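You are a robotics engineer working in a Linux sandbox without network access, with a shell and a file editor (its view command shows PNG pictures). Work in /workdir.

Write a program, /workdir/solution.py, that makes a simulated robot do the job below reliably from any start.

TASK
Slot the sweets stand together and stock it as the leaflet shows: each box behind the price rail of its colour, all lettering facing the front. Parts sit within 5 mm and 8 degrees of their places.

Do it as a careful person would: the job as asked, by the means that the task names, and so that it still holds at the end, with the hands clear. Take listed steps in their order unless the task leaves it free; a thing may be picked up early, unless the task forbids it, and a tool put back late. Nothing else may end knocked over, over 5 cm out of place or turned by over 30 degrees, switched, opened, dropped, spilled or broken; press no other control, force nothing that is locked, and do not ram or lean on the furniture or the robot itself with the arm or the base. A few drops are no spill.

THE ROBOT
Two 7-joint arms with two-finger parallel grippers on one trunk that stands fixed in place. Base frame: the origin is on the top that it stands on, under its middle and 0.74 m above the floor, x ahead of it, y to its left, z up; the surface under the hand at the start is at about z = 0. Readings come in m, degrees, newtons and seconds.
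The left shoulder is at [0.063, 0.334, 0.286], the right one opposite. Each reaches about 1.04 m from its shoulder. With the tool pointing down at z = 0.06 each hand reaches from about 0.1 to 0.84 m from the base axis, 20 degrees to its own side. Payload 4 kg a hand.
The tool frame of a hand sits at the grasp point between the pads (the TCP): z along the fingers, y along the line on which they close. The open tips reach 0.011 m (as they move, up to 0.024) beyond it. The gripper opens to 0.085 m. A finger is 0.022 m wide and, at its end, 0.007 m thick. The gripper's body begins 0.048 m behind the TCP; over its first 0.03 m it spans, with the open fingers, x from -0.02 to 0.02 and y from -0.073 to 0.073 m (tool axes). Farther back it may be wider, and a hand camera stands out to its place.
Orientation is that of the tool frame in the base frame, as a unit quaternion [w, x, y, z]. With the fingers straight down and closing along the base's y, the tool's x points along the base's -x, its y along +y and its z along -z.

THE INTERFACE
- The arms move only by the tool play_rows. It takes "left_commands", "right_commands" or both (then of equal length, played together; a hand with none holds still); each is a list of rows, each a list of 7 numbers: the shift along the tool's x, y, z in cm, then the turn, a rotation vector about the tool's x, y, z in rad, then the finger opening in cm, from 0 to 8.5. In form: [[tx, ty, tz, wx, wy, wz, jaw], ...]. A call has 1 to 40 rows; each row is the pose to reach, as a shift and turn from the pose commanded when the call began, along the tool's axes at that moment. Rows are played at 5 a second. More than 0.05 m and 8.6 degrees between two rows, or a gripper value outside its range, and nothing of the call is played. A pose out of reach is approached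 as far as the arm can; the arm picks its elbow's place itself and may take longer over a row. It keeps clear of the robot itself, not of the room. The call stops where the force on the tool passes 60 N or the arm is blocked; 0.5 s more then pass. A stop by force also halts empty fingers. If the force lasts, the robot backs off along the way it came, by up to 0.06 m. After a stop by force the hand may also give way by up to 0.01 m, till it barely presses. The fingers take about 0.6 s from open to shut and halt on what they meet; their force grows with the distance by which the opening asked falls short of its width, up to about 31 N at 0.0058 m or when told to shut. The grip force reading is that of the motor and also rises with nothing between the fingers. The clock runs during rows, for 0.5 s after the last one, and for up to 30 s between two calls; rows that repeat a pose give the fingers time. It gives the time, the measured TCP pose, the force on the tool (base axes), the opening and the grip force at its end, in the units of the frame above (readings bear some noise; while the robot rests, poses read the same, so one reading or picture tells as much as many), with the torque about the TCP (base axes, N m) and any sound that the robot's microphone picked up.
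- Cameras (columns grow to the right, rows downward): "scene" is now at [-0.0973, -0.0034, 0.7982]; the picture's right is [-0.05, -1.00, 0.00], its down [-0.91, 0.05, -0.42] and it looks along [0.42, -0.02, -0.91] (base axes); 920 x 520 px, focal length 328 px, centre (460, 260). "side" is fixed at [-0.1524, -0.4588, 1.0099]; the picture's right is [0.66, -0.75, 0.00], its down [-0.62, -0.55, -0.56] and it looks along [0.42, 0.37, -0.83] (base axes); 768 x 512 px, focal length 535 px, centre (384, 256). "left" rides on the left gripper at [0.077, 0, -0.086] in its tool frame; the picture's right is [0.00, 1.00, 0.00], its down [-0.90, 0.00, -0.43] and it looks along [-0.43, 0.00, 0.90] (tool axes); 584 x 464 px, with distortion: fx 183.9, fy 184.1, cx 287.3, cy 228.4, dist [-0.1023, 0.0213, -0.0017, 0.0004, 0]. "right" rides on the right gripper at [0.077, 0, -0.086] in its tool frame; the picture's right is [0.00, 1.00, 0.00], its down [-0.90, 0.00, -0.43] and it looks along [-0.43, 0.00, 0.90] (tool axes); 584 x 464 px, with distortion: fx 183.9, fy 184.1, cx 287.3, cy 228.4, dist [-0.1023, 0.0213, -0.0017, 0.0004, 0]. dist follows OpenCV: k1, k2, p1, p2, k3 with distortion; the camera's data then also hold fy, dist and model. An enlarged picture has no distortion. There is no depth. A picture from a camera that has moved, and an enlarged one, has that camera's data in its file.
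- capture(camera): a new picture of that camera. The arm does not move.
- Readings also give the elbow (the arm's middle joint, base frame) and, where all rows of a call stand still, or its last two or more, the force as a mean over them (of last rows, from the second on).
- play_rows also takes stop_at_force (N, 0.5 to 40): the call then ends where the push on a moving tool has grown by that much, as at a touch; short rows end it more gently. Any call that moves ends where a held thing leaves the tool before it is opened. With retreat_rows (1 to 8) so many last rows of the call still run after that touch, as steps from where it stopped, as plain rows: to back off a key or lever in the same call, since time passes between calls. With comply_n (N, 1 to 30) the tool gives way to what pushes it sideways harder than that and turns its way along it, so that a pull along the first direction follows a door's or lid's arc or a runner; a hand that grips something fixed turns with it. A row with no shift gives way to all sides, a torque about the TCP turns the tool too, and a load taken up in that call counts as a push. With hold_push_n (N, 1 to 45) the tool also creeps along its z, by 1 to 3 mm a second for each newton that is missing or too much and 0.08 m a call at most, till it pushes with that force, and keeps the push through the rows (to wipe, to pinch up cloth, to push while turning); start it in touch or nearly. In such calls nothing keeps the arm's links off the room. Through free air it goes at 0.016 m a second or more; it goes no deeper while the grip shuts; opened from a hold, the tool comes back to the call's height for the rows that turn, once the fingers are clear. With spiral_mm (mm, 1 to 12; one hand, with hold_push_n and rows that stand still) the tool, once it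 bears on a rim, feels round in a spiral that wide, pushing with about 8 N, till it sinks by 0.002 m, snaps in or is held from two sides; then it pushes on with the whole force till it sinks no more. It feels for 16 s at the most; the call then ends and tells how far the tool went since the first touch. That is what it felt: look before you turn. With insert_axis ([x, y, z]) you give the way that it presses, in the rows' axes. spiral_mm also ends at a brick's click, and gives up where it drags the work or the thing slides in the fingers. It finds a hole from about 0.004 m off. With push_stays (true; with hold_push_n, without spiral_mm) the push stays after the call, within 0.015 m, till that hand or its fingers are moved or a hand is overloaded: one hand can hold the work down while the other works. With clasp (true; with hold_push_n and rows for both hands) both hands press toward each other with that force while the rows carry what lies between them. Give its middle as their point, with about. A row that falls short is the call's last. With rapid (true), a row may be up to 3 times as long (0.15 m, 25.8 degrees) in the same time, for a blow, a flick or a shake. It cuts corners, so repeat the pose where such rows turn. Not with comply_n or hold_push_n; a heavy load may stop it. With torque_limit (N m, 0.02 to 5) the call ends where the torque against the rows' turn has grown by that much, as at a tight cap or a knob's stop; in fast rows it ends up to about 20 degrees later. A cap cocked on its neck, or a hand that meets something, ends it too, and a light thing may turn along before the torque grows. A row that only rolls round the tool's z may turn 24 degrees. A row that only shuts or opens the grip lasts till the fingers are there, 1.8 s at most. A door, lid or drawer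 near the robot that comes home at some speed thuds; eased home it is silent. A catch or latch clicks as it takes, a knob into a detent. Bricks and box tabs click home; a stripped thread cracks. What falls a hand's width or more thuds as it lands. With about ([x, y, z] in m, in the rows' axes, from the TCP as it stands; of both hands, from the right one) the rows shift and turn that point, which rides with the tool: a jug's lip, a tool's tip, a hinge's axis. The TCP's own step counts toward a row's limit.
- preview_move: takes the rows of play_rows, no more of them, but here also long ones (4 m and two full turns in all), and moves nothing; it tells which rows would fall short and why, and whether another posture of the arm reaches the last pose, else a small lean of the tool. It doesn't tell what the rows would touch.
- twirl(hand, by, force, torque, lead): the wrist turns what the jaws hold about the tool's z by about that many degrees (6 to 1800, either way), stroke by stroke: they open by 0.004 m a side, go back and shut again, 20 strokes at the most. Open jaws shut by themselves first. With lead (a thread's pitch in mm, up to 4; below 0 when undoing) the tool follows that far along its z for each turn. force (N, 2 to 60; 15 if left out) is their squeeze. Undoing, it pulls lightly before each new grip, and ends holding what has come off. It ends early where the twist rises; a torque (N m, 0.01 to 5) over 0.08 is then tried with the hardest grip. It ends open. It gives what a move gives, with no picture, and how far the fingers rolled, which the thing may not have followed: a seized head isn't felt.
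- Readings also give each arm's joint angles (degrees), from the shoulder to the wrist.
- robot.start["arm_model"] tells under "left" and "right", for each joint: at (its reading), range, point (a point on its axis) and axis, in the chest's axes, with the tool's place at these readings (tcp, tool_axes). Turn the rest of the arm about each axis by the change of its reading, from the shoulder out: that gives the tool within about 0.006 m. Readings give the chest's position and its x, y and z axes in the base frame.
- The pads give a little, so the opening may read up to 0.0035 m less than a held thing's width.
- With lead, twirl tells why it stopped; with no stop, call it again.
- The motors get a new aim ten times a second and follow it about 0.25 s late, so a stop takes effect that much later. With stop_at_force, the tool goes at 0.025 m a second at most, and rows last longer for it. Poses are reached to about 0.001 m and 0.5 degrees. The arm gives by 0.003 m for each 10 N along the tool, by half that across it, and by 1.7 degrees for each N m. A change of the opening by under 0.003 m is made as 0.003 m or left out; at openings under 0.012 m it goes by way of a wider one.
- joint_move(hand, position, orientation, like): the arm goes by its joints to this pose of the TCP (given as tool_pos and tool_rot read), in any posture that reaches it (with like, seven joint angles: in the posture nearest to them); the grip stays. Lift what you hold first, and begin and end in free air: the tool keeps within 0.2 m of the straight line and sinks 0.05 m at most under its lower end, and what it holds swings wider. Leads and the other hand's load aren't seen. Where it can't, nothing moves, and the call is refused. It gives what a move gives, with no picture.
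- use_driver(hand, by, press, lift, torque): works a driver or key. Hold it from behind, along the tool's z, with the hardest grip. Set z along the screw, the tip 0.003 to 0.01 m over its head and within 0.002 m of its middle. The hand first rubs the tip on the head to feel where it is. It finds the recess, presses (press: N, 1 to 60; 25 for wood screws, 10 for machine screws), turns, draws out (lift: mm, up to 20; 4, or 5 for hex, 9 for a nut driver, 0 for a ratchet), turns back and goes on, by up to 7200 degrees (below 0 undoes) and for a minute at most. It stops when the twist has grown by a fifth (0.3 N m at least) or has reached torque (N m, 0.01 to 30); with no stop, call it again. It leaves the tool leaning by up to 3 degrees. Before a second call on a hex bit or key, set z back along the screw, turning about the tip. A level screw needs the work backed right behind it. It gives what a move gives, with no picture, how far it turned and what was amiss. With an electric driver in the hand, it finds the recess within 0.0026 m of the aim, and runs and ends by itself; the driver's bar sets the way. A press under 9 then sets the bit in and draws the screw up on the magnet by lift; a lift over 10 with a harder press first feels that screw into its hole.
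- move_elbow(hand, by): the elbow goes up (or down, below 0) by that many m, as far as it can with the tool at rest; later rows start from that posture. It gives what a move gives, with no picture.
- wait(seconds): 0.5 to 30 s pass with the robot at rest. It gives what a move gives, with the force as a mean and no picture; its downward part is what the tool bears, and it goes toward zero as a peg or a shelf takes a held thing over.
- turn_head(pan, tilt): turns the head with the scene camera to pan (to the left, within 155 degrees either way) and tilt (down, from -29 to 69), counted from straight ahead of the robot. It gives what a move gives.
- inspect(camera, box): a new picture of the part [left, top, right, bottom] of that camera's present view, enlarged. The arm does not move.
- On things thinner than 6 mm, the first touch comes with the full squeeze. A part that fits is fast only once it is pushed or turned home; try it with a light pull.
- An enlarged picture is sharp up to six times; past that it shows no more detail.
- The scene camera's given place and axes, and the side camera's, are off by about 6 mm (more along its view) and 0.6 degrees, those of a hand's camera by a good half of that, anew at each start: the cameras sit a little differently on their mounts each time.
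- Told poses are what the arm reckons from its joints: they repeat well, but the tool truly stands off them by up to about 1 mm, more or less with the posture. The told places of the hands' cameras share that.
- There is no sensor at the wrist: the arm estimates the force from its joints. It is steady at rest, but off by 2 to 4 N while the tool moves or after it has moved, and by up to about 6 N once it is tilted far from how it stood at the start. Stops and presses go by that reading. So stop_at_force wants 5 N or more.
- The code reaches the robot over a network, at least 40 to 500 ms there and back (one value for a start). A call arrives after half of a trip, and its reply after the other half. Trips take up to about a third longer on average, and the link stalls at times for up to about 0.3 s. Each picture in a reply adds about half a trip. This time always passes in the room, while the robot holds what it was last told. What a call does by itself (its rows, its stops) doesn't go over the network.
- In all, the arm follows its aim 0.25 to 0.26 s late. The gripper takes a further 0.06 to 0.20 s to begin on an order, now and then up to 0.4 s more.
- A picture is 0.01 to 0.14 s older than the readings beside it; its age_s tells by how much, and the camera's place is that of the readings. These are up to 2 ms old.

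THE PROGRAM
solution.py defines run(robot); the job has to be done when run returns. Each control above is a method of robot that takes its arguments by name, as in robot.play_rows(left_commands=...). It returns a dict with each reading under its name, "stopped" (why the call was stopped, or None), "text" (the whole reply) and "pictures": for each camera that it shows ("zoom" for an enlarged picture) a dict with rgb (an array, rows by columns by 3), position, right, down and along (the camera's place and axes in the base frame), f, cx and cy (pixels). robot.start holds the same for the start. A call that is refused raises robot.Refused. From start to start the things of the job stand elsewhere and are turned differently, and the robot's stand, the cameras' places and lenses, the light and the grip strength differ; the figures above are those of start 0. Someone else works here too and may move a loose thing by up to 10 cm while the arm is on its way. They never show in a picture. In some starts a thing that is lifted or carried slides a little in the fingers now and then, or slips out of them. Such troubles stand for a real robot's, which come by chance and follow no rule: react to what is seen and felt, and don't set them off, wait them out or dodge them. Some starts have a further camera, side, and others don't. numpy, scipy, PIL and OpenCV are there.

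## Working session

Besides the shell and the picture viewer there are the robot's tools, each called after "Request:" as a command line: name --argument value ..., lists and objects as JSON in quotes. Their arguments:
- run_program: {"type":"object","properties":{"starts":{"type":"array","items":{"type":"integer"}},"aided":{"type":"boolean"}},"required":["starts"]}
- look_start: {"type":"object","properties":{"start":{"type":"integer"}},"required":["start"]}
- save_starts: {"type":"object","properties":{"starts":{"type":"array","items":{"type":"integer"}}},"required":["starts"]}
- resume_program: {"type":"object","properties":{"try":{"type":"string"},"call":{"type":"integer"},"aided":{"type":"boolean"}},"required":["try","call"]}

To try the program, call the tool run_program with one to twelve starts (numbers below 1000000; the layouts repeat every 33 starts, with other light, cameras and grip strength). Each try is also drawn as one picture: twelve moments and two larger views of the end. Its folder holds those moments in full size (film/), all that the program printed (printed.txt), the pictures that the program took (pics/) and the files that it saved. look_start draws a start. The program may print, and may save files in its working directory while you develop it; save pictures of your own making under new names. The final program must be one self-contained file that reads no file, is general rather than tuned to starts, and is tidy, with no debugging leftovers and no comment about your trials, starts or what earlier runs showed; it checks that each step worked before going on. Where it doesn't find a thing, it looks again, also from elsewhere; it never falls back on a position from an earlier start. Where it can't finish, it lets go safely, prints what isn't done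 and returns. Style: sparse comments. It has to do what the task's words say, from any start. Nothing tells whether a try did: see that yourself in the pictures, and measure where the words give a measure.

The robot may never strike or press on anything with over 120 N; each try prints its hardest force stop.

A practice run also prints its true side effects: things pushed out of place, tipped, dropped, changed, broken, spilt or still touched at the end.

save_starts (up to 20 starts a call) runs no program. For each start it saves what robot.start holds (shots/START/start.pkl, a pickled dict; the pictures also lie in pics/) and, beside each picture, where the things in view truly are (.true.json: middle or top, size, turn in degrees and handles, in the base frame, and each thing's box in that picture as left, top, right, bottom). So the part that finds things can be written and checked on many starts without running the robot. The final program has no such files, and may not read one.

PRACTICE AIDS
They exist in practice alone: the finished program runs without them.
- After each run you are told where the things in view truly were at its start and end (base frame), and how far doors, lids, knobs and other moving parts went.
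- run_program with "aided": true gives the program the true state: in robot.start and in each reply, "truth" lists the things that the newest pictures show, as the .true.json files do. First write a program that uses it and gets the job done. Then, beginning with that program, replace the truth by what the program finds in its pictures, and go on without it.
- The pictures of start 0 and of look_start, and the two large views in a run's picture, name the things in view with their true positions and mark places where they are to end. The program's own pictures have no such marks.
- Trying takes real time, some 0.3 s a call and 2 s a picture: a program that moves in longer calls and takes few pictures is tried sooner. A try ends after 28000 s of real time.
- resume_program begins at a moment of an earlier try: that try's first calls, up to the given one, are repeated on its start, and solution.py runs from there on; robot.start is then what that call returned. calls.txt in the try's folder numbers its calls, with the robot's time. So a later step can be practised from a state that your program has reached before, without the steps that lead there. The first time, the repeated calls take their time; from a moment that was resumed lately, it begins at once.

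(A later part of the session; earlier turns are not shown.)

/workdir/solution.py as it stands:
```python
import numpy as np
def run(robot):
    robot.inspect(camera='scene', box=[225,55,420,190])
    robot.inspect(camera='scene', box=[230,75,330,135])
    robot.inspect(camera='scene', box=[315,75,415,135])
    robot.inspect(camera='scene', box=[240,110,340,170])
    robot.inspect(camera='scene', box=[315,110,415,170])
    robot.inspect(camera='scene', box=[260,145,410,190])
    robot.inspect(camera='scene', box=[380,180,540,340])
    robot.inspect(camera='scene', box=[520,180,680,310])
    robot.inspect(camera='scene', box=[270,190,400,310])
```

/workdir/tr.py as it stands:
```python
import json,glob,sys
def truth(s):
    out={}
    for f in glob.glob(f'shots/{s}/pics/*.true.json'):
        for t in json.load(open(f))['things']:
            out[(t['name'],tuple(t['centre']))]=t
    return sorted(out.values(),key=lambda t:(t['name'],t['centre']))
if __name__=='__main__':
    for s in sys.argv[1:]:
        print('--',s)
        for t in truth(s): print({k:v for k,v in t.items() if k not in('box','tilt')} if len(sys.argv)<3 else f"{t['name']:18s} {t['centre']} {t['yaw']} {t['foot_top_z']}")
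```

Request:
run_program --starts '[0]' --aided true

```text
start 0: the program ran to its end; ended at 4 s after 9 calls; force stops 0; side effects: none; picture: runs/002_start0/film.png
truly, at the start (base frame, m): stepped side middle [0.318, -0.362, 0.106], turned -91.0 degrees; stepped side middle [0.362, -0.363, 0.106], turned -91.0 degrees; white shelf middle [0.218, 0.293, 0.018], turned -77.0 degrees; red price rail middle [0.186, -0.361, 0.023], turned -91.0 degrees; toffee box middle [0.196, -0.012, 0.028], turned -63.0 degrees; toffee box middle [0.111, -0.183, 0.028], turned 90.0 degrees; toffee box middle [0.093, 0.033, 0.028], turned -108.0 degrees; white shelf middle [0.305, 0.283, 0.018], turned 96.0 degrees; green price rail middle [0.23, -0.361, 0.023], turned -91.0 degrees; mint box middle [0.201, -0.134, 0.028], turned -83.0 degrees; mint box middle [0.197, 0.131, 0.028], turned -85.0 degrees; mint box middle [0.099, -0.104, 0.028], turned -110.0 degrees; white shelf middle [0.393, 0.333, 0.018], turned -77.0 degrees; blue price rail middle [0.142, -0.361, 0.023], turned -91.0 degrees; gum box middle [0.198, 0.056, 0.028], turned -89.0 degrees; gum box middle [0.108, -0.028, 0.028], turned -94.0 degrees
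truly, at the end (base frame, m): stepped side middle [0.318, -0.362, 0.106], turned -91.0 degrees; stepped side middle [0.362, -0.363, 0.106], turned -91.0 degrees; white shelf middle [0.218, 0.293, 0.018], turned -77.0 degrees; red price rail middle [0.186, -0.361, 0.023], turned -91.0 degrees; toffee box middle [0.196, -0.012, 0.028], turned -63.0 degrees; toffee box middle [0.111, -0.183, 0.028], turned 90.0 degrees; toffee box middle [0.093, 0.033, 0.028], turned -108.0 degrees; white shelf middle [0.305, 0.283, 0.018], turned 96.0 degrees; green price rail middle [0.23, -0.361, 0.023], turned -91.0 degrees; mint box middle [0.201, -0.134, 0.028], turned -83.0 degrees; mint box middle [0.197, 0.131, 0.028], turned -85.0 degrees; mint box middle [0.099, -0.104, 0.028], turned -110.0 degrees; white shelf middle [0.393, 0.333, 0.018], turned -77.0 degrees; blue price rail middle [0.142, -0.361, 0.023], turned -91.0 degrees; gum box middle [0.198, 0.056, 0.028], turned -89.0 degrees; gum box middle [0.108, -0.028, 0.028], turned -94.0 degrees
```

```bash
cd /workdir; ls -R runs/002_start0; cat runs/002_start0/calls.txt; cat runs/002_start0/pics/001*.json; python3 -c "
import cv2,glob
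for f in sorted(glob.glob('runs/002_start0/pics/*.png')): print(f,cv2.imread(f).shape)"
```

```text
runs/002_start0:
calls.txt
film
film.png
pics
printed.txt
solution.py

runs/002_start0/film:
00_0s.png
01_0s.png
02_0s.png
03_0s.png
04_0s.png
05_0s.png
06_4s.png
07_4s.png
08_4s.png
09_4s.png
10_4s.png
11_4s.png

runs/002_start0/pics:
000_left.json
000_left.png
000_right.json
000_right.png
000_scene.json
000_scene.png
000_side.json
000_side.png
001_zoom.json
001_zoom.png
002_zoom.json
002_zoom.png
003_zoom.json
003_zoom.png
004_zoom.json
004_zoom.png
005_zoom.json
005_zoom.png
006_zoom.json
006_zoom.png
007_zoom.json
007_zoom.png
008_zoom.json
008_zoom.png
009_zoom.json
009_zoom.png
1 0.2 s inspect
2 0.6 s inspect
3 1.0 s inspect
4 1.4 s inspect
5 1.8 s inspect
6 2.2 s inspect
7 2.5 s inspect
8 2.9 s inspect
9 3.4 s inspect
{"position": [-0.0973, -0.0034, 0.7982], "right": [-0.0544, -0.9985, 0.0], "down": [-0.9067, 0.0494, -0.419], "along": [0.4184, -0.0228, -0.908], "f": 1262.6, "cx": 989.6, "cy": 789.6, "age_s": 0.047}runs/002_start0/pics/000_left.png (464, 584, 3)
runs/002_start0/pics/000_right.png (464, 584, 3)
runs/002_start0/pics/000_scene.png (520, 920, 3)
runs/002_start0/pics/000_side.png (512, 768, 3)
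runs/002_start0/pics/001_zoom.png (520, 920, 3)
runs/002_start0/pics/002_zoom.png (520, 920, 3)
runs/002_start0/pics/003_zoom.png (520, 920, 3)
runs/002_start0/pics/004_zoom.png (520, 920, 3)
runs/002_start0/pics/005_zoom.png (520, 920, 3)
runs/002_start0/pics/006_zoom.png (520, 920, 3)
runs/002_start0/pics/007_zoom.png (520, 920, 3)
runs/002_start0/pics/008_zoom.png (520, 920, 3)
runs/002_start0/pics/009_zoom.png (520, 920, 3)
```

View /workdir/runs/002_start0/film.png

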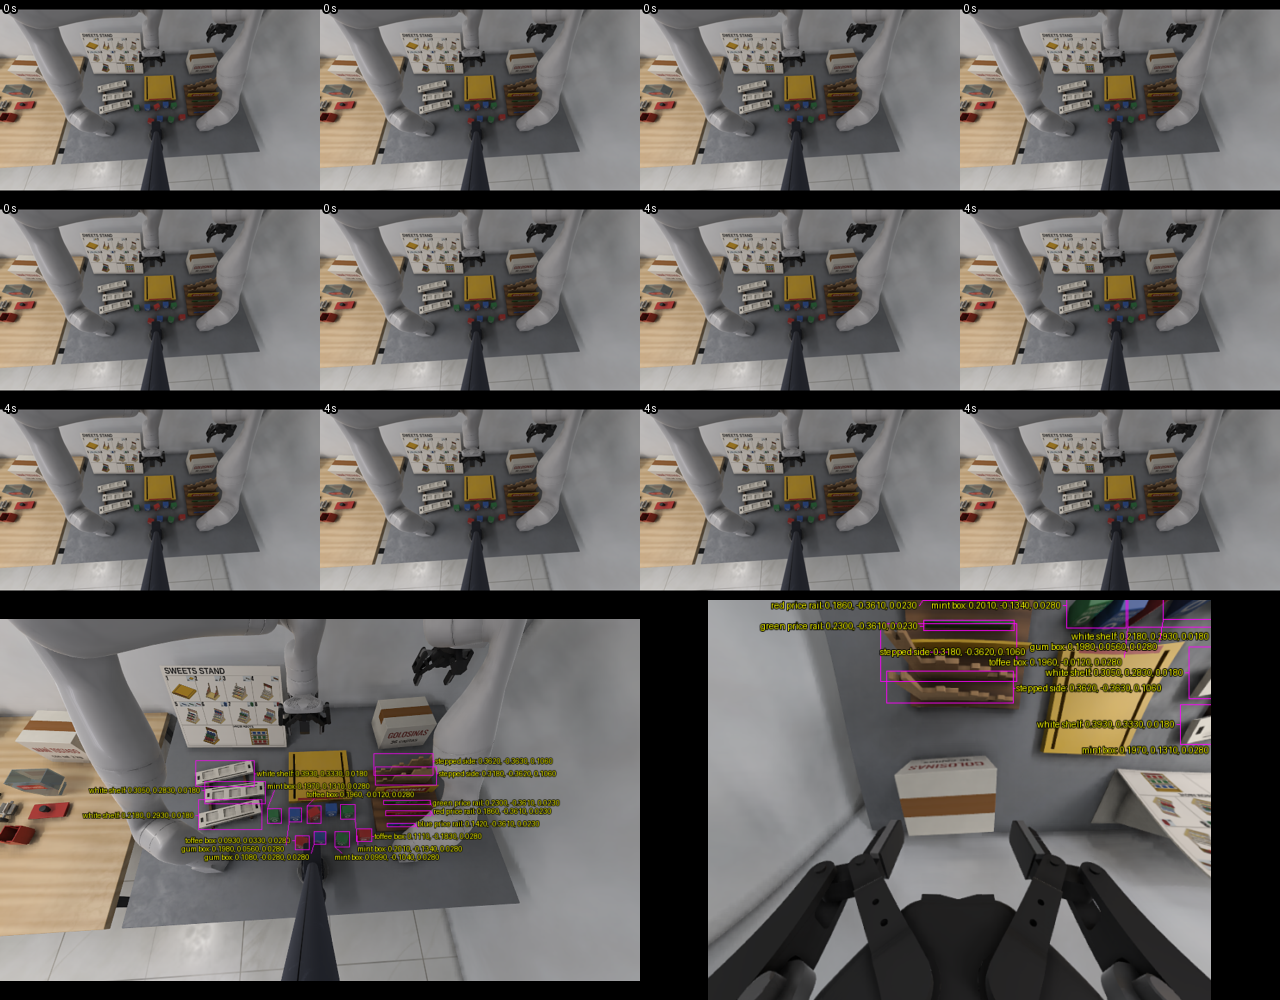

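```bash
cd /workdir; cat > mont.py <<'E'
import cv2,sys,numpy as np
def mont(files,out,cols=2,scale=1.0,label=True):
    ims=[cv2.imread(f) if isinstance(f,str) else f for f in files]
    h=max(i.shape[0] for i in ims);w=max(i.shape[1] for i in ims)
    L=[]
    for f,i in zip(files,ims):
        c=np.zeros((h,w,3),np.uint8);c[:i.shape[0],:i.shape[1]]=i
        if scale!=1:c=cv2.resize(c,None,fx=scale,fy=scale,interpolation=cv2.INTER_AREA if scale<1 else cv2.INTER_CUBIC)
        if label and isinstance(f,str):cv2.putText(c,f.split('/')[-1][:-4],(3,14),0,.5,(255,0,255),1)
        L.append(c)
    while len(L)%cols:L.append(np.zeros_like(L[0]))
    cv2.imwrite(out,np.vstack([np.hstack(L[i:i+cols]) for i in range(0,len(L),cols)]))
if __name__=='__main__':
    mont(sys.argv[3:],'m.png',int(sys.argv[1]),float(sys.argv[2]))
E
python3 mont.py 2 1 runs/002_start0/pics/00[1-6]_zoom.png; cp m.png m1.png;python3 mont.py 2 1 runs/002_start0/pics/00[7-9]_zoom.png
```

```text
(no output)
```

View /workdir/m1.png

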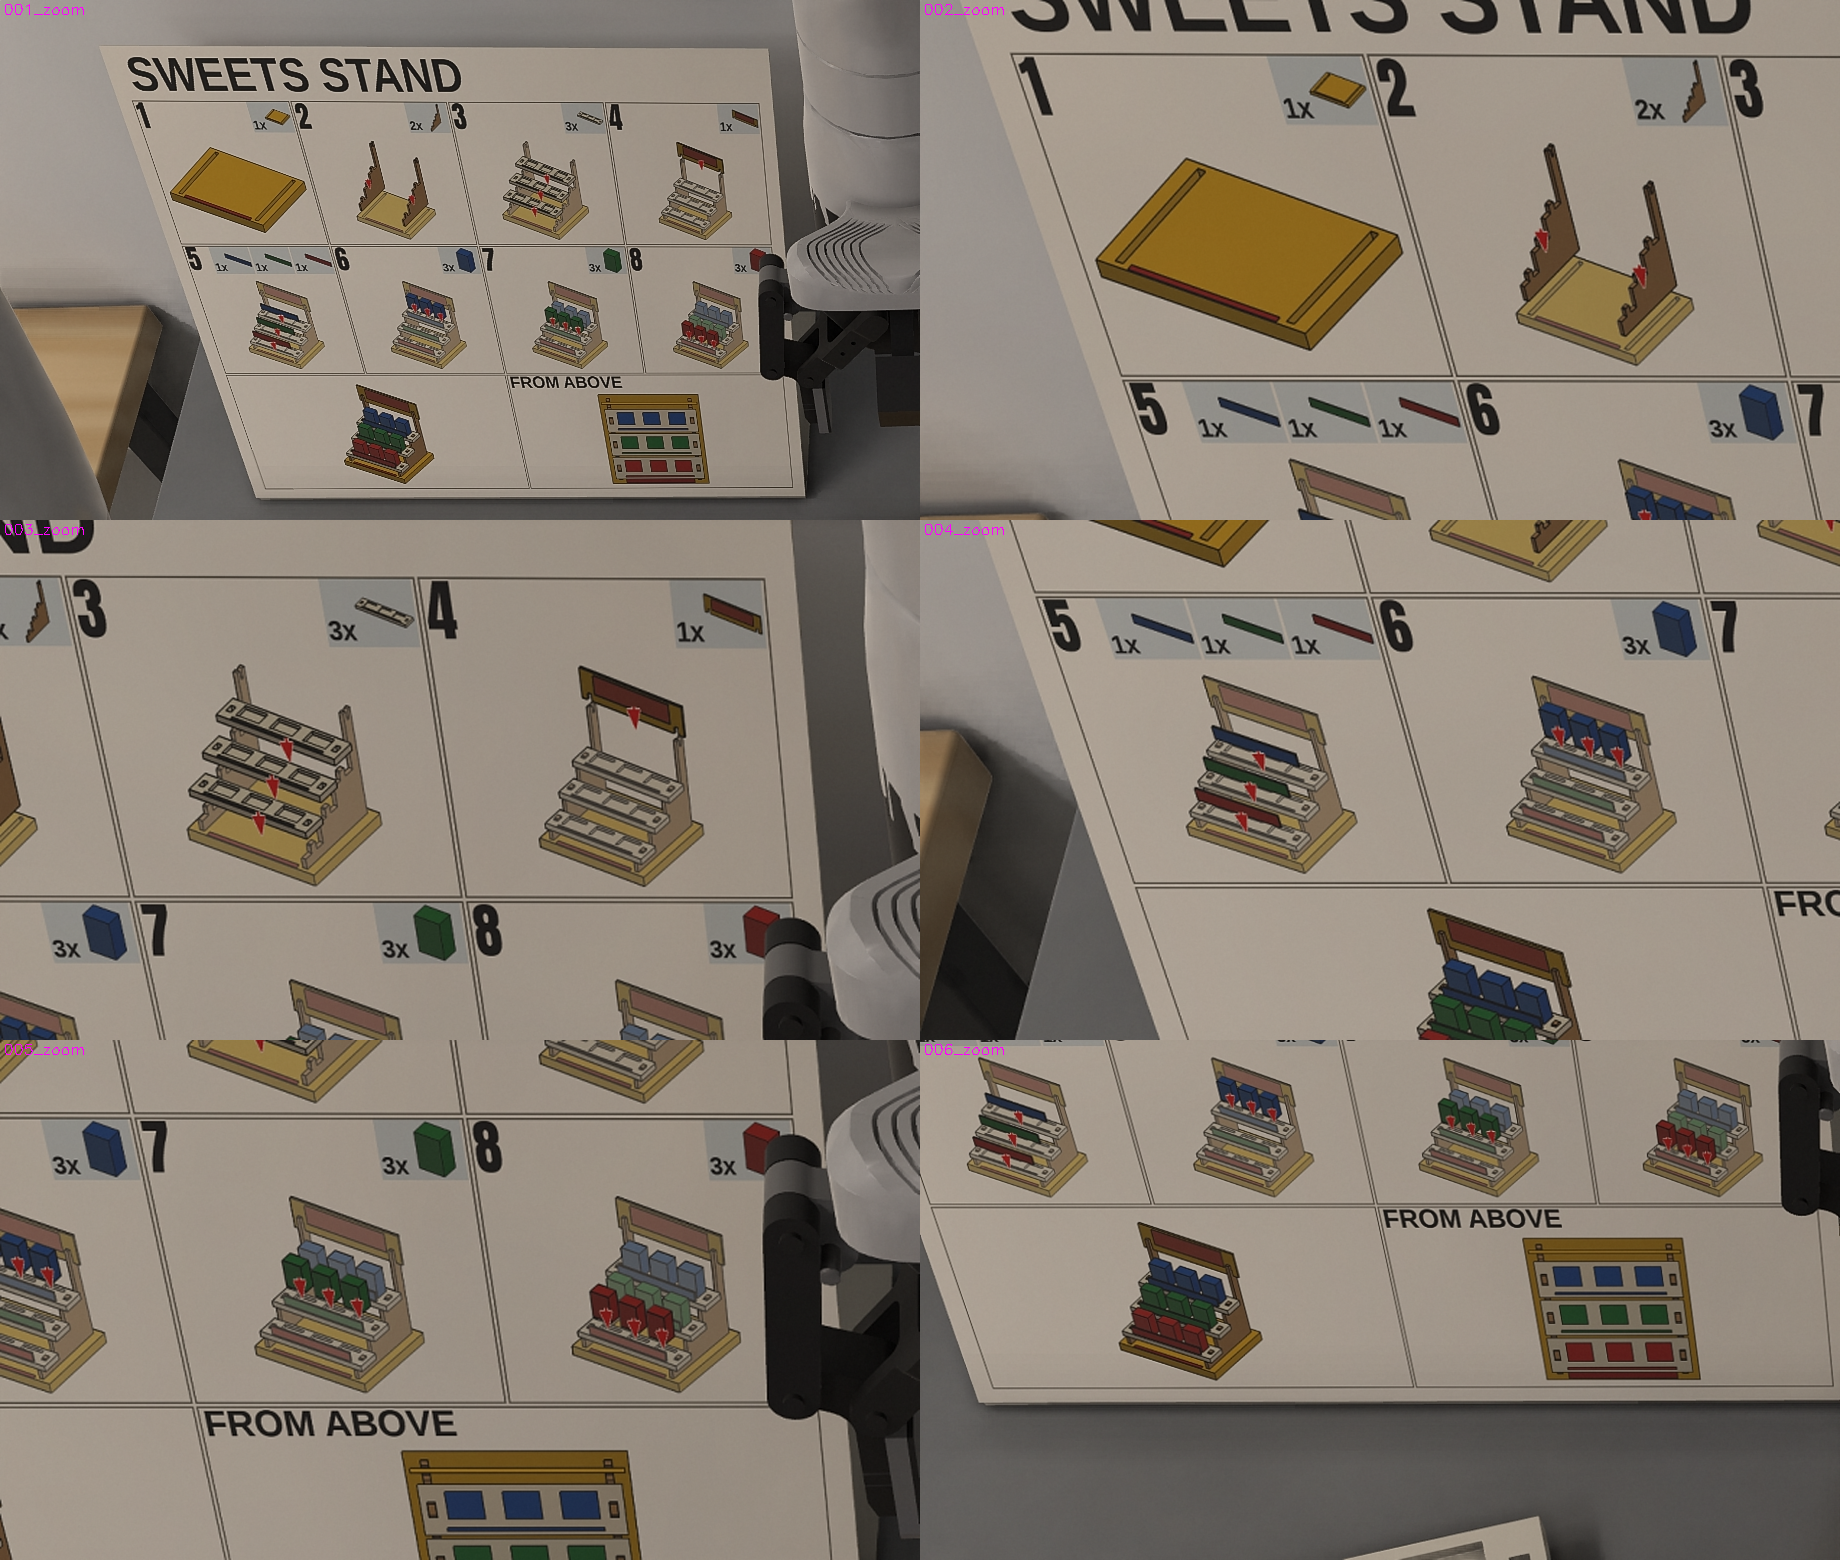

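View /workdir/m.png

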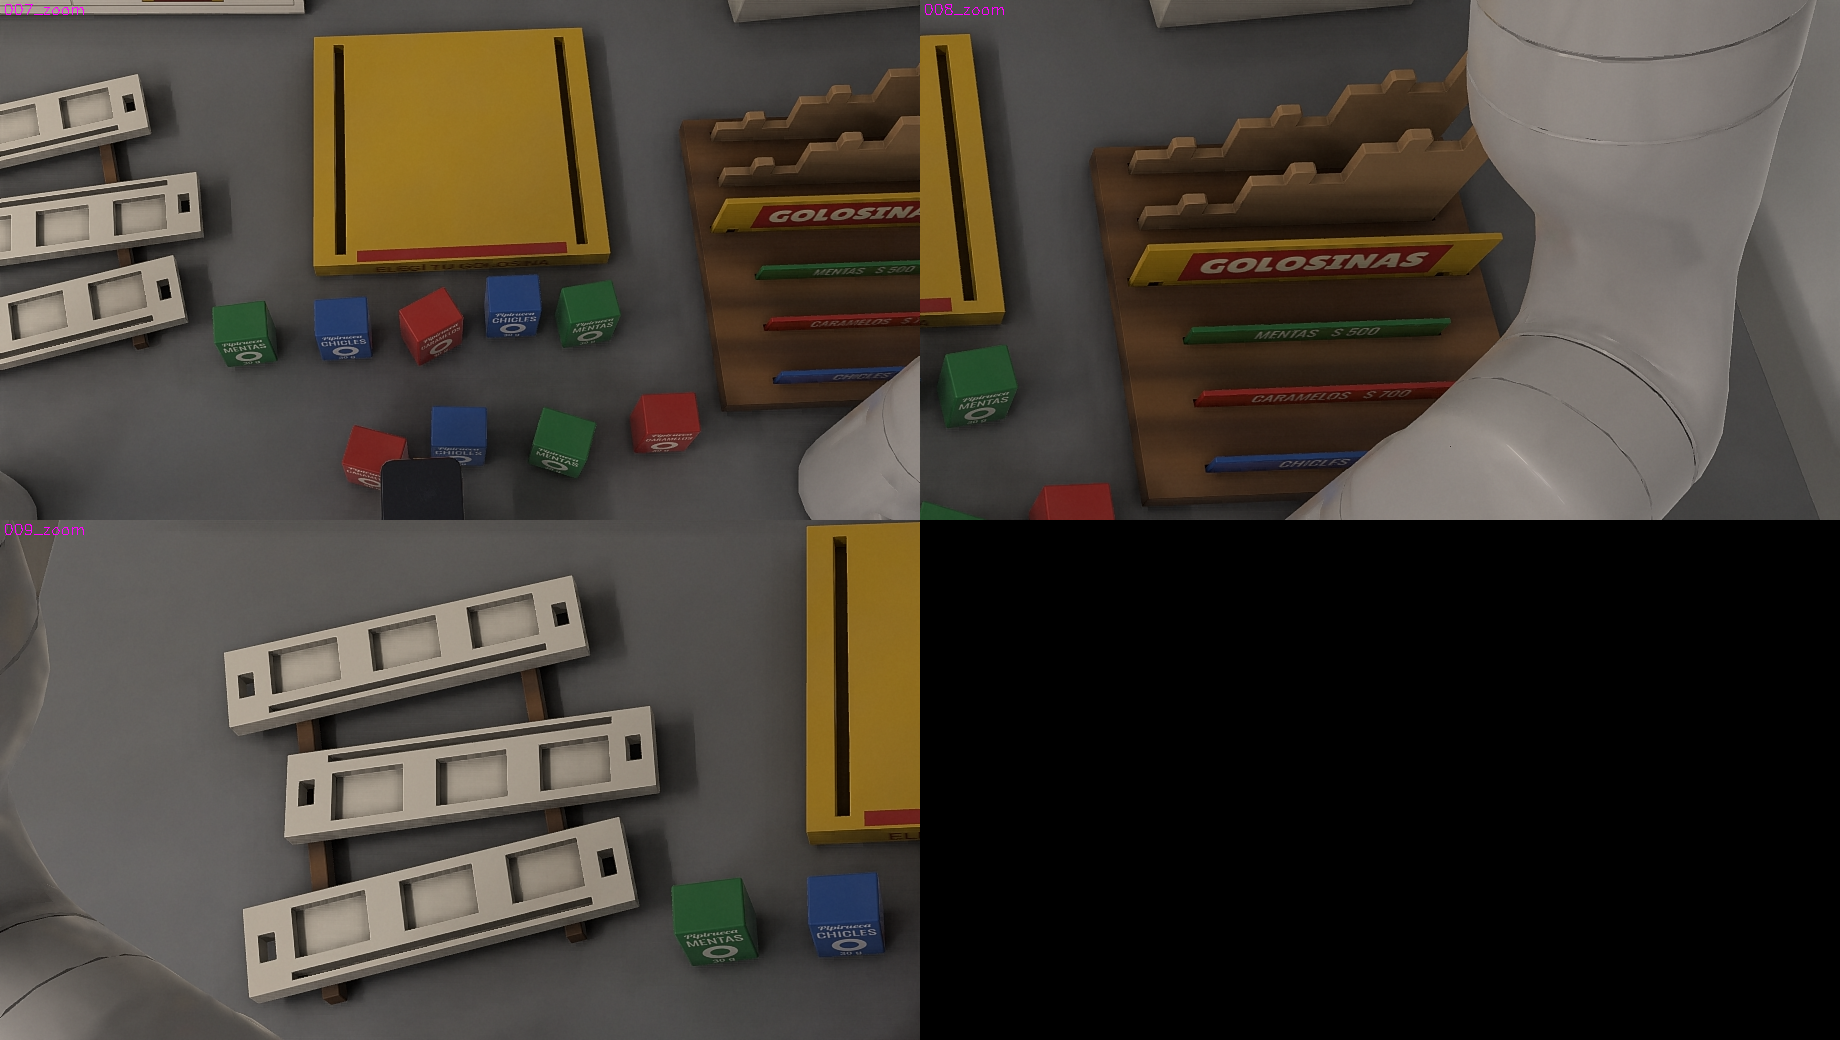

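```bash
cd /workdir; cat > base_lib.py <<'E'
import numpy as np, cv2, time, pickle
from scipy.spatial.transform import Rotation as Rot
def quat_R(q): return Rot.from_quat([q[1],q[2],q[3],q[0]]).as_matrix()
def R_quat(R):
    q=Rot.from_matrix(R).as_quat(); return [q[3],q[0],q[1],q[2]]
def Rz(a): return Rot.from_euler('z',a,degrees=True).as_matrix()
def Ry(a): return Rot.from_euler('y',a,degrees=True).as_matrix()
def Rx(a): return Rot.from_euler('x',a,degrees=True).as_matrix()
DOWN=np.diag([-1.,1,-1])
class Bot:
    def __init__(s,robot):
        s.r=robot; s.st=robot.start; s.log=[]
        s.jaw={h:min(8.5,s.st[h+'_grip_width']*100) for h in('left','right')}
    def pose(s,h): return np.array(s.st[h+'_tool_pos']),quat_R(s.st[h+'_tool_rot'])
    def call(s,n,**k):
        t=time.time(); r=getattr(s.r,n)(**k)
        if 'left_tool_pos' in r: s.st=r
        print(n,{a:b for a,b in k.items() if 'commands' not in a},'wall %.1f'%(time.time()-t),'t',r.get('t'),r.get('stopped'),list(r.get('pictures',{})))
        return r
    def move(s,h,p,R,jaw=None,v=.04,**k):
        p0,R0=s.pose(h)
        if jaw is not None:s.jaw[h]=jaw
        d=R0.T@(np.array(p)-p0); w=Rot.from_matrix(R0.T@R).as_rotvec()
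        n=int(max(1,np.ceil(np.linalg.norm(d)/v),np.ceil(np.degrees(np.linalg.norm(w))/8)))
        rows=[[*map(float,d*100*(i+1)/n),*map(float,w*(i+1)/n),s.jaw[h]] for i in range(n)]
        r=s.call('play_rows',**{h+'_commands':rows},**k)
        p1,R1=s.pose(h)
        print('   err',np.round((p1-p)*1000,1),np.round(np.degrees(Rot.from_matrix(R1@R.T).as_rotvec()),2),'F',r[h+'_ft_force'],'q',r[h+'_joint angles'])
        return r
E
cat base_lib.py > solution.py; cat >> solution.py <<'E'
def run(robot):
    b=Bot(robot)
    r=b.move('left',[.376,0.0,.2],DOWN)
    print(r['text']); print(r.keys())
    r=b.call('capture',camera='left'); print(r['text']); print(r.keys())
    r=b.call('inspect',camera='left',box=[150,50,440,280]); print(r['text']); print({k:v for k,v in r['pictures']['zoom'].items() if k!='rgb'},r['pictures']['zoom']['rgb'].shape)
    r=b.call('preview_move',left_commands=[[10,0,0,0,0,0,8.5],[40,0,0,0,0,0,8.5],[20,-80,0,0,0,0,8.5]]); print(r['text']); print(r.keys())
    r=b.call('joint_move',hand='left',position=[.4,.25,.2],orientation=R_quat(DOWN)); print(r['text'])
    r=b.call('inspect',camera='left',box=[150,50,440,280])
    r=b.call('wait',seconds=.5); print(r['text'])
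    r=b.move('left',[.4,.25,.2],DOWN,jaw=0)
    r=b.move('left',[.4,.25,.2],DOWN,jaw=3)
    r=b.call('turn_head',pan=0,tilt=60); print(r['text'])
E
```

```text
(no output)
```

Request:
run_program --starts '[0]' --aided true

```text
start 0: the program ran to its end; ended at 12 s after 10 calls; force stops 0; side effects: none; picture: runs/003_start0/film.png
truly, at the start (base frame, m): stepped side middle [0.318, -0.362, 0.106], turned -91.0 degrees; stepped side middle [0.362, -0.363, 0.106], turned -91.0 degrees; white shelf middle [0.218, 0.293, 0.018], turned -77.0 degrees; red price rail middle [0.186, -0.361, 0.023], turned -91.0 degrees; toffee box middle [0.196, -0.012, 0.028], turned -63.0 degrees; toffee box middle [0.111, -0.183, 0.028], turned 90.0 degrees; toffee box middle [0.093, 0.033, 0.028], turned -108.0 degrees; white shelf middle [0.305, 0.283, 0.018], turned 96.0 degrees; green price rail middle [0.23, -0.361, 0.023], turned -91.0 degrees; mint box middle [0.201, -0.134, 0.028], turned -83.0 degrees; mint box middle [0.197, 0.131, 0.028], turned -85.0 degrees; mint box middle [0.099, -0.104, 0.028], turned -110.0 degrees; white shelf middle [0.393, 0.333, 0.018], turned -77.0 degrees; blue price rail middle [0.142, -0.361, 0.023], turned -91.0 degrees; gum box middle [0.198, 0.056, 0.028], turned -89.0 degrees; gum box middle [0.108, -0.028, 0.028], turned -94.0 degrees
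truly, at the end (base frame, m): stepped side middle [0.318, -0.362, 0.106], turned -91.0 degrees; stepped side middle [0.362, -0.363, 0.106], turned -91.0 degrees; white shelf middle [0.218, 0.293, 0.018], turned -77.0 degrees; red price rail middle [0.186, -0.361, 0.023], turned -91.0 degrees; toffee box middle [0.196, -0.012, 0.028], turned -63.0 degrees; toffee box middle [0.111, -0.183, 0.028], turned 90.0 degrees; toffee box middle [0.093, 0.033, 0.028], turned -108.0 degrees; white shelf middle [0.305, 0.283, 0.018], turned 96.0 degrees; green price rail middle [0.23, -0.361, 0.023], turned -91.0 degrees; mint box middle [0.201, -0.134, 0.028], turned -83.0 degrees; mint box middle [0.197, 0.131, 0.028], turned -85.0 degrees; mint box middle [0.099, -0.104, 0.028], turned -110.0 degrees; white shelf middle [0.393, 0.333, 0.018], turned -77.0 degrees; blue price rail middle [0.142, -0.361, 0.023], turned -91.0 degrees; gum box middle [0.198, 0.056, 0.028], turned -89.0 degrees; gum box middle [0.108, -0.028, 0.028], turned -94.0 degrees
.413, 0.6769]
right_tool_pos: [0.4911, -0.3828, 0.3335]
right_tool_rot: [0.0, -0.001, 1.0, 0.0]
right_ft_force: [0.2, 0.0, -0.1]
right_moment: [-0.01, 0.01, -0.03]
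right_grip_width: 0.0851
right_gripper_force: 0.1
right_joint angles: [37.6, 27.6, 72.0, 82.9, -26.2, 88.1, -146.7]
right_elbow: [0.2251, -0.2158, 0.656]
chest position: [-0.0, 0.0001, 0.2857]
chest axes: [[1.0, 0.0, 0.0], [0.0, 1.0, 0.0], [0.0, 0.0, 1.0]]
head pan, tilt: [-3.1, 65.2]
inspect {'camera': 'left', 'box': [150, 50, 440, 280]} wall 1.8 t None None ['zoom']
wait {'seconds': 0.5} wall 3.0 t 7.6 None []
t: 7.6
left_tool_pos: [0.4, 0.2499, 0.1995]
left_tool_rot: [-0.002, -0.003, 1.0, -0.002]
left_ft_force: [-1.3, -0.2, -0.3]
left_mean force: [-1.36, -0.27, -0.51]
left_moment: [0.0, -0.2, 0.02]
left_grip_width: 0.0851
left_gripper_force: 0.1
left_joint angles: [-29.3, 22.3, -55.4, 111.7, 21.4, 57.3, 143.7]
left_elbow: [0.1911, 0.413, 0.6768]
right_tool_pos: [0.4911, -0.3829, 0.3335]
right_tool_rot: [0.0, -0.001, 1.0, 0.0]
right_ft_force: [0.2, 0.0, -0.1]
right_mean force: [0.13, -0.04, -0.13]
right_moment: [-0.01, 0.01, -0.02]
right_grip_width: 0.0851
right_gripper_force: 0.1
right_joint angles: [37.6, 27.6, 72.0, 82.9, -26.2, 88.1, -146.7]
right_elbow: [0.2251, -0.2158, 0.656]
chest position: [-0.0, 0.0001, 0.2857]
chest axes: [[1.0, 0.0, 0.0], [0.0, 1.0, 0.0], [0.0, 0.0, 1.0]]
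head pan, tilt: [-3.1, 65.2]
play_rows {} wall 3.3 t 9.1 None []
   err [ 0.2 -0.3  0.7] [ 0.23 -0.23 -0.34] F [-1.0, -0.5, -1.0] q [-29.2, 21.9, -55.5, 111.8, 21.7, 57.2, 143.9]
play_rows {} wall 2.6 t 10.5 None []
   err [ 0.2  0.8 -0.6] [ 0.11 -0.23 -0.34] F [-2.4, -0.7, -0.6] q [-29.3, 22.0, -55.5, 112.0, 21.8, 57.0, 143.9]
turn_head {'pan': 0, 'tilt': 60} wall 1.9 t 11.8 None []
t: 11.8
left_tool_pos: [0.4002, 0.2508, 0.1995]
left_tool_rot: [0.002, 0.003, 1.0, 0.001]
left_ft_force: [-2.4, -0.7, -0.5]
left_moment: [0.12, -0.33, -0.01]
left_grip_width: 0.0301
left_gripper_force: 0.0
left_joint angles: [-29.3, 22.0, -55.5, 112.0, 21.8, 57.0, 143.9]
left_elbow: [0.189, 0.4118, 0.6781]
right_tool_pos: [0.4911, -0.3828, 0.3335]
right_tool_rot: [0.0, -0.001, 1.0, 0.0]
right_ft_force: [0.2, 0.0, -0.1]
right_moment: [-0.01, 0.01, -0.03]
right_grip_width: 0.0851
right_gripper_force: 0.0
right_joint angles: [37.6, 27.6, 72.0, 82.9, -26.2, 88.1, -146.7]
right_elbow: [0.2251, -0.2158, 0.656]
chest position: [-0.0, 0.0001, 0.2857]
chest axes: [[1.0, 0.0, 0.0], [0.0, 1.0, 0.0], [0.0, 0.0, 1.0]]
head pan, tilt: [-0.1, 60.1]
```

```bash
cd /workdir; cat runs/003*/printed.txt | cut -c1-400; ls runs/003*/pics
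```

```text
play_rows {} wall 1.9 t 1.1 None []
   err [0.2 0.2 0.1] [0. 0. 0.] F [-0.3, -1.0, -0.2] q [34.8, 27.0, -16.6, 93.3, 8.6, 60.9, 126.2]
t: 1.1
left_tool_pos: [0.3762, 0.0002, 0.2001]
left_tool_rot: [0.0, 0.0, 1.0, 0.0]
left_ft_force: [-0.3, -1.0, -0.2]
left_moment: [0.2, -0.11, 0.09]
left_grip_width: 0.0851
left_gripper_force: 0.1
left_joint angles: [34.8, 27.0, -16.6, 93.3, 8.6, 60.9, 126.2]
left_elbow: [0.2189, 0.2259, 0.661]
right_tool_pos: [0.4911, -0.3828, 0.3335]
right_tool_rot: [0.0, -0.001, 1.0, 0.0]
right_ft_force: [0.0, -0.1, -0.2]
right_moment: [-0.01, 0.0, -0.02]
right_grip_width: 0.0851
right_gripper_force: 0.1
right_joint angles: [37.6, 27.6, 72.0, 82.9, -26.2, 88.1, -146.7]
right_elbow: [0.2251, -0.2158, 0.656]
left joints allow a turn about the tool's z of: [100.0, -360.0]
chest position: [-0.0, 0.0001, 0.2857]
chest axes: [[1.0, 0.0, 0.0], [0.0, 1.0, 0.0], [0.0, 0.0, 1.0]]
head pan, tilt: [-3.1, 65.2]
dict_keys(['stopped', 'text', 't', 'left_tool_pos', 'left_tool_rot', 'left_ft_force', 'left_moment', 'left_grip_width', 'left_gripper_force', 'left_joint angles', 'left_elbow', 'right_tool_pos', 'right_tool_rot', 'right_ft_force', 'right_moment', 'right_grip_width', 'right_gripper_force', 'right_joint angles', 'right_elbow', "left joints allow a turn about the tool's z of", 'chest position', 'ches
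capture {'camera': 'left'} wall 1.4 t None None ['left']
taken
dict_keys(['stopped', 'text', 'taken', 'truth', 'pictures'])
inspect {'camera': 'left', 'box': [150, 50, 440, 280]} wall 1.8 t None None ['zoom']
1.78 times; it has an f, cx and cy of its own
{'position': array([ 0.299 , -0.0006,  0.2862]), 'right': array([-3.0e-04,  1.0e+00, -1.6e-03]), 'down': array([0.9029, 0.001 , 0.4299]), 'along': array([ 0.4299, -0.0013, -0.9029]), 'f': 327.6, 'cx': 276.4, 'cy': 360.0, 'age_s': 0.022} (462, 584, 3)
preview_move {} wall 1.9 t None None []
left hand would fall short: row 2, 3 (row 2: the arm would meet the robot's body; short by 0.089 m and 0.0 degrees; no clear posture reaches the last pose from here)
dict_keys(['stopped', 'text', 'left hand would fall short', 'truth', 'pictures'])
joint_move {'hand': 'left', 'position': [0.4, 0.25, 0.2], 'orientation': [np.float64(0.0), np.float64(0.0), np.float64(1.0), np.float64(0.0)]} wall 7.1 t 5.9 None []
t: 5.9
left_tool_pos: [0.3999, 0.2501, 0.1995]
left_tool_rot: [-0.002, -0.003, 1.0, -0.002]
left_ft_force: [-1.4, -0.4, -0.6]
left_moment: [0.02, -0.22, 0.02]
left_grip_width: 0.0851
left_gripper_force: 0.1
left_joint angles: [-29.4, 22.2, -55.4, 111.7, 21.4, 57.3, 143.7]
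left_elbow: [0.1899, 0.413, 0.6769]
right_tool_pos: [0.4911, -0.3828, 0.3335]
right_tool_rot: [0.0, -0.001, 1.0, 0.0]
right_ft_force: [0.2, 0.0, -0.1]
right_moment: [-0.01, 0.01, -0.03]
right_grip_width: 0.0851
right_gripper_force: 0.1
right_joint angles: [37.6, 27.6, 72.0, 82.9, -26.2, 88.1, -146.7]
right_elbow: [0.2251, -0.2158, 0.656]
chest position: [-0.0, 0.0001, 0.2857]
chest axes: [[1.0, 0.0, 0.0], [0.0, 1.0, 0.0], [0.0, 0.0, 1.0]]
head pan, tilt: [-3.1, 65.2]
inspect {'camera': 'left', 'box': [150, 50, 440, 280]} wall 1.8 t None None ['zoom']
wait {'seconds': 0.5} wall 3.0 t 7.6 None []
t: 7.6
left_tool_pos: [0.4, 0.2499, 0.1995]
left_tool_rot: [-0.002, -0.003, 1.0, -0.002]
left_ft_force: [-1.3, -0.2, -0.3]
left_mean force: [-1.36, -0.27, -0.51]
left_moment: [0.0, -0.2, 0.02]
left_grip_width: 0.0851
left_gripper_force: 0.1
left_joint angles: [-29.3, 22.3, -55.4, 111.7, 21.4, 57.3, 143.7]
left_elbow: [0.1911, 0.413, 0.6768]
right_tool_pos: [0.4911, -0.3829, 0.3335]
right_tool_rot: [0.0, -0.001, 1.0, 0.0]
right_ft_force: [0.2, 0.0, -0.1]
right_mean force: [0.13, -0.04, -0.13]
right_moment: [-0.01, 0.01, -0.02]
right_grip_width: 0.0851
right_gripper_force: 0.1
right_joint angles: [37.6, 27.6, 72.0, 82.9, -26.2, 88.1, -146.7]
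right_elbow: [0.2251, -0.2158, 0.656]
chest position: [-0.0, 0.0001, 0.2857]
chest axes: [[1.0, 0.0, 0.0], [0.0, 1.0, 0.0], [0.0, 0.0, 1.0]]
head pan, tilt: [-3.1, 65.2]
play_rows {} wall 3.3 t 9.1 None []
   err [ 0.2 -0.3  0.7] [ 0.23 -0.23 -0.34] F [-1.0, -0.5, -1.0] q [-29.2, 21.9, -55.5, 111.8, 21.7, 57.2, 143.9]
play_rows {} wall 2.6 t 10.5 None []
   err [ 0.2  0.8 -0.6] [ 0.11 -0.23 -0.34] F [-2.4, -0.7, -0.6] q [-29.3, 22.0, -55.5, 112.0, 21.8, 57.0, 143.9]
turn_head {'pan': 0, 'tilt': 60} wall 1.9 t 11.8 None []
t: 11.8
left_tool_pos: [0.4002, 0.2508, 0.1995]
left_tool_rot: [0.002, 0.003, 1.0, 0.001]
left_ft_force: [-2.4, -0.7, -0.5]
left_moment: [0.12, -0.33, -0.01]
left_grip_width: 0.0301
left_gripper_force: 0.0
left_joint angles: [-29.3, 22.0, -55.5, 112.0, 21.8, 57.0, 143.9]
left_elbow: [0.189, 0.4118, 0.6781]
right_tool_pos: [0.4911, -0.3828, 0.3335]
right_tool_rot: [0.0, -0.001, 1.0, 0.0]
right_ft_force: [0.2, 0.0, -0.1]
right_moment: [-0.01, 0.01, -0.03]
right_grip_width: 0.0851
right_gripper_force: 0.0
right_joint angles: [37.6, 27.6, 72.0, 82.9, -26.2, 88.1, -146.7]
right_elbow: [0.2251, -0.2158, 0.656]
chest position: [-0.0, 0.0001, 0.2857]
chest axes: [[1.0, 0.0, 0.0], [0.0, 1.0, 0.0], [0.0, 0.0, 1.0]]
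head pan, tilt: [-0.1, 60.1]
000_left.json
000_left.png
000_right.json
000_right.png
000_scene.json
000_scene.png
000_side.json
000_side.png
002_left.json
002_left.png
003_zoom.json
003_zoom.png
007_zoom.json
007_zoom.png
```

```bash
cd /workdir; cat > lay.py <<'E'
import pickle,numpy as np,cv2
from tr import truth
def back(p,uv,z):
    d=p['along']+np.outer((uv[:,0]-p['cx'])/p['f'],p['right'])+np.outer((uv[:,1]-p['cy'])/p['f'],p['down'])
    return p['position']+d*((z-p['position'][2])/d[:,2])[:,None]
for s in range(20):
    p=pickle.load(open(f'shots/{s}/start.pkl','rb'))['pictures']['scene']
    h=cv2.cvtColor(p['rgb'],cv2.COLOR_RGB2HSV)
    m=((h[...,0]>17)&(h[...,0]<32)&(h[...,1]>170)).astype(np.uint8)
    n,l,st,c=cv2.connectedComponentsWithStats(cv2.morphologyEx(m,cv2.MORPH_CLOSE,np.ones((5,5))))
    k=1+np.argmax(st[1:,4]); v,u=np.nonzero(l==k)
    P=back(p,np.c_[u,v],.02)
    (x,y),(a,b),an=cv2.minAreaRect((P[:,:2]*1000).astype(np.float32))
    an=(an+45)%90-45
    T=truth(s); g=lambda n:[t for t in T if n in t['name']]
    print(s,f'base {x:.0f} {y:.0f} {a:.0f}x{b:.0f} {an:.0f} | blue',[(t['centre'][:2],t['yaw']) for t in g('blue')],'| sh',[(*t['centre'][:2],int(t['yaw']),t['tilt']) for t in g('shelf')], '| bx x',min(t['centre'][0] for t in g('box')),'y',min(t['centre'][1] for t in g('box')),max(t['centre'][1] for t in g('box')),set(t['yaw'] for t in g('rail')+g('side')),set(t['tilt'] for t in g('box')))
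E
python3 lay.py
```

```text
0 base 369 -26 240x228 -0 | blue [([0.142, -0.361], -91.0)] | sh [(0.218, 0.293, -77, 0), (0.305, 0.283, 96, 0), (0.393, 0.333, -77, 0)] | bx x 0.093 y -0.183 0.131 {-91.0} {0}
1 base 363 -189 226x244 1 | blue [([0.193, -0.542], -86.0)] | sh [(0.093, 0.171, -18, 8), (0.28, 0.115, -90, 0), (0.37, 0.115, -90, 0)] | bx x 0.081 y -0.337 0.0 {-86.0} {0}
2 base 419 -157 245x231 -0 | blue [([0.23, -0.532], -69.0)] | sh [(0.127, 0.172, 16, 1), (0.329, 0.181, -102, 0), (0.467, 0.134, -83, 4)] | bx x 0.115 y -0.285 0.024 {-69.0} {0}
3 base 424 -256 240x233 -0 | blue [([0.244, -0.626], -68.0)] | sh [(0.177, 0.052, -64, 3), (0.321, 0.043, -84, 0), (0.416, 0.087, -67, 0)] | bx x 0.121 y -0.383 -0.099 {-68.0} {0}
4 base 408 161 245x231 -0 | blue [([0.249, -0.206], -79.0)] | sh [(0.149, 0.502, -177, 2), (0.334, 0.495, -91, 0), (0.445, 0.458, -110, 0)] | bx x 0.16 y 0.005 0.336 {-79.0} {0}
5 base 419 -233 231x244 0 | blue [([0.145, -0.554], -99.0)] | sh [(0.131, 0.144, 77, 5), (0.231, 0.053, -89, 0), (0.442, 0.048, 87, 0)] | bx x 0.113 y -0.389 -0.062 {-99.0} {0}
6 base 359 -181 223x237 0 | blue [([0.181, -0.523], -108.0)] | sh [(0.119, 0.141, -177, 2), (0.306, 0.148, -77, 0), (0.412, 0.155, -89, 0)] | bx x 0.094 y -0.359 0.006 {-108.0} {0}
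7 base 408 59 230x242 0 | blue [([0.28, -0.24], -94.0)] | sh [(0.218, 0.369, -70, 0), (0.336, 0.445, 93, 6), (0.441, 0.335, -76, 0)] | bx x 0.142 y -0.157 0.21 {-94.0} {0}
8 base 418 -147 229x245 0 | blue [([0.268, -0.489], -95.0)] | sh [(0.139, 0.202, -169, 7), (0.322, 0.182, -90, 0), (0.415, 0.239, 97, 3)] | bx x 0.142 y -0.316 0.043 {-95.0} {0}
9 base 397 161 239x228 -0 | blue [([0.229, -0.165], -88.0)] | sh [(0.079, 0.494, 168, 1), (0.272, 0.465, -98, 0), (0.361, 0.452, -98, 0)] | bx x 0.107 y 0.005 0.297 {-88.0} {0}
10 base 417 -47 240x229 -0 | blue [([0.227, -0.404], -84.0)] | sh [(0.047, 0.156, -159, 0), (0.325, 0.277, -100, 0), (0.414, 0.261, -100, 0)] | bx x 0.135 y -0.199 0.101 {-84.0} {0}
11 base 423 56 250x234 -1 | blue [([0.196, -0.27], -103.0)] | sh [(0.208, 0.359, -63, 12), (0.331, 0.322, -89, 0), (0.421, 0.324, -89, 0)] | bx x 0.105 y -0.088 0.151 {-103.0} {0}
12 base 421 -145 232x240 1 | blue [([0.174, -0.503], -75.0)] | sh [(0.136, 0.145, -133, 2), (0.308, 0.116, 97, 5), (0.476, 0.127, 99, 0)] | bx x 0.138 y -0.241 -0.001 {-75.0} {0}
13 base 360 -98 243x228 -0 | blue [([0.208, -0.372], -87.0)] | sh [(0.113, 0.19, 156, 6), (0.291, 0.25, 85, 0), (0.448, 0.225, -88, 0)] | bx x 0.107 y -0.254 0.102 {-87.0} {0}
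14 base 412 -134 243x231 -0 | blue [([0.282, -0.521], -90.0)] | sh [(0.106, 0.119, 89, 0), (0.212, 0.22, -95, 0), (0.431, 0.268, -118, 0)] | bx x 0.12 y -0.305 0.044 {-90.0} {0}
15 base 413 62 238x227 -0 | blue [([0.258, -0.271], -100.0)] | sh [(0.195, 0.394, 112, 0), (0.274, 0.39, -68, 0), (0.357, 0.424, -68, 0)] | bx x 0.136 y -0.093 0.223 {-100.0} {0}
16 base 405 154 240x228 -0 | blue [([0.234, -0.146], -107.0)] | sh [(0.172, 0.541, -39, 2), (0.334, 0.494, -89, 0), (0.424, 0.496, -89, 0)] | bx x 0.16 y 0.019 0.345 {-107.0} {0}
17 base 367 -93 246x234 -1 | blue [([0.172, -0.434], -99.0)] | sh [(0.073, 0.168, 25, 0), (0.322, 0.204, -72, 0), (0.416, 0.248, -86, 0)] | bx x 0.086 y -0.258 0.053 {-99.0} {0}
18 base 420 -134 227x238 0 | blue [([0.273, -0.415], -94.0)] | sh [(0.155, 0.131, 37, 4), (0.303, 0.134, -96, 0), (0.393, 0.125, -96, 0)] | bx x 0.139 y -0.32 -0.012 {-94.0} {0}
19 base 407 -243 244x232 -2 | blue [([0.237, -0.578], -102.0)] | sh [(0.169, 0.123, 50, 0), (0.329, 0.025, -93, 0), (0.467, 0.033, 88, 17)] | bx x 0.14 y -0.394 -0.107 {-102.0} {0}
```

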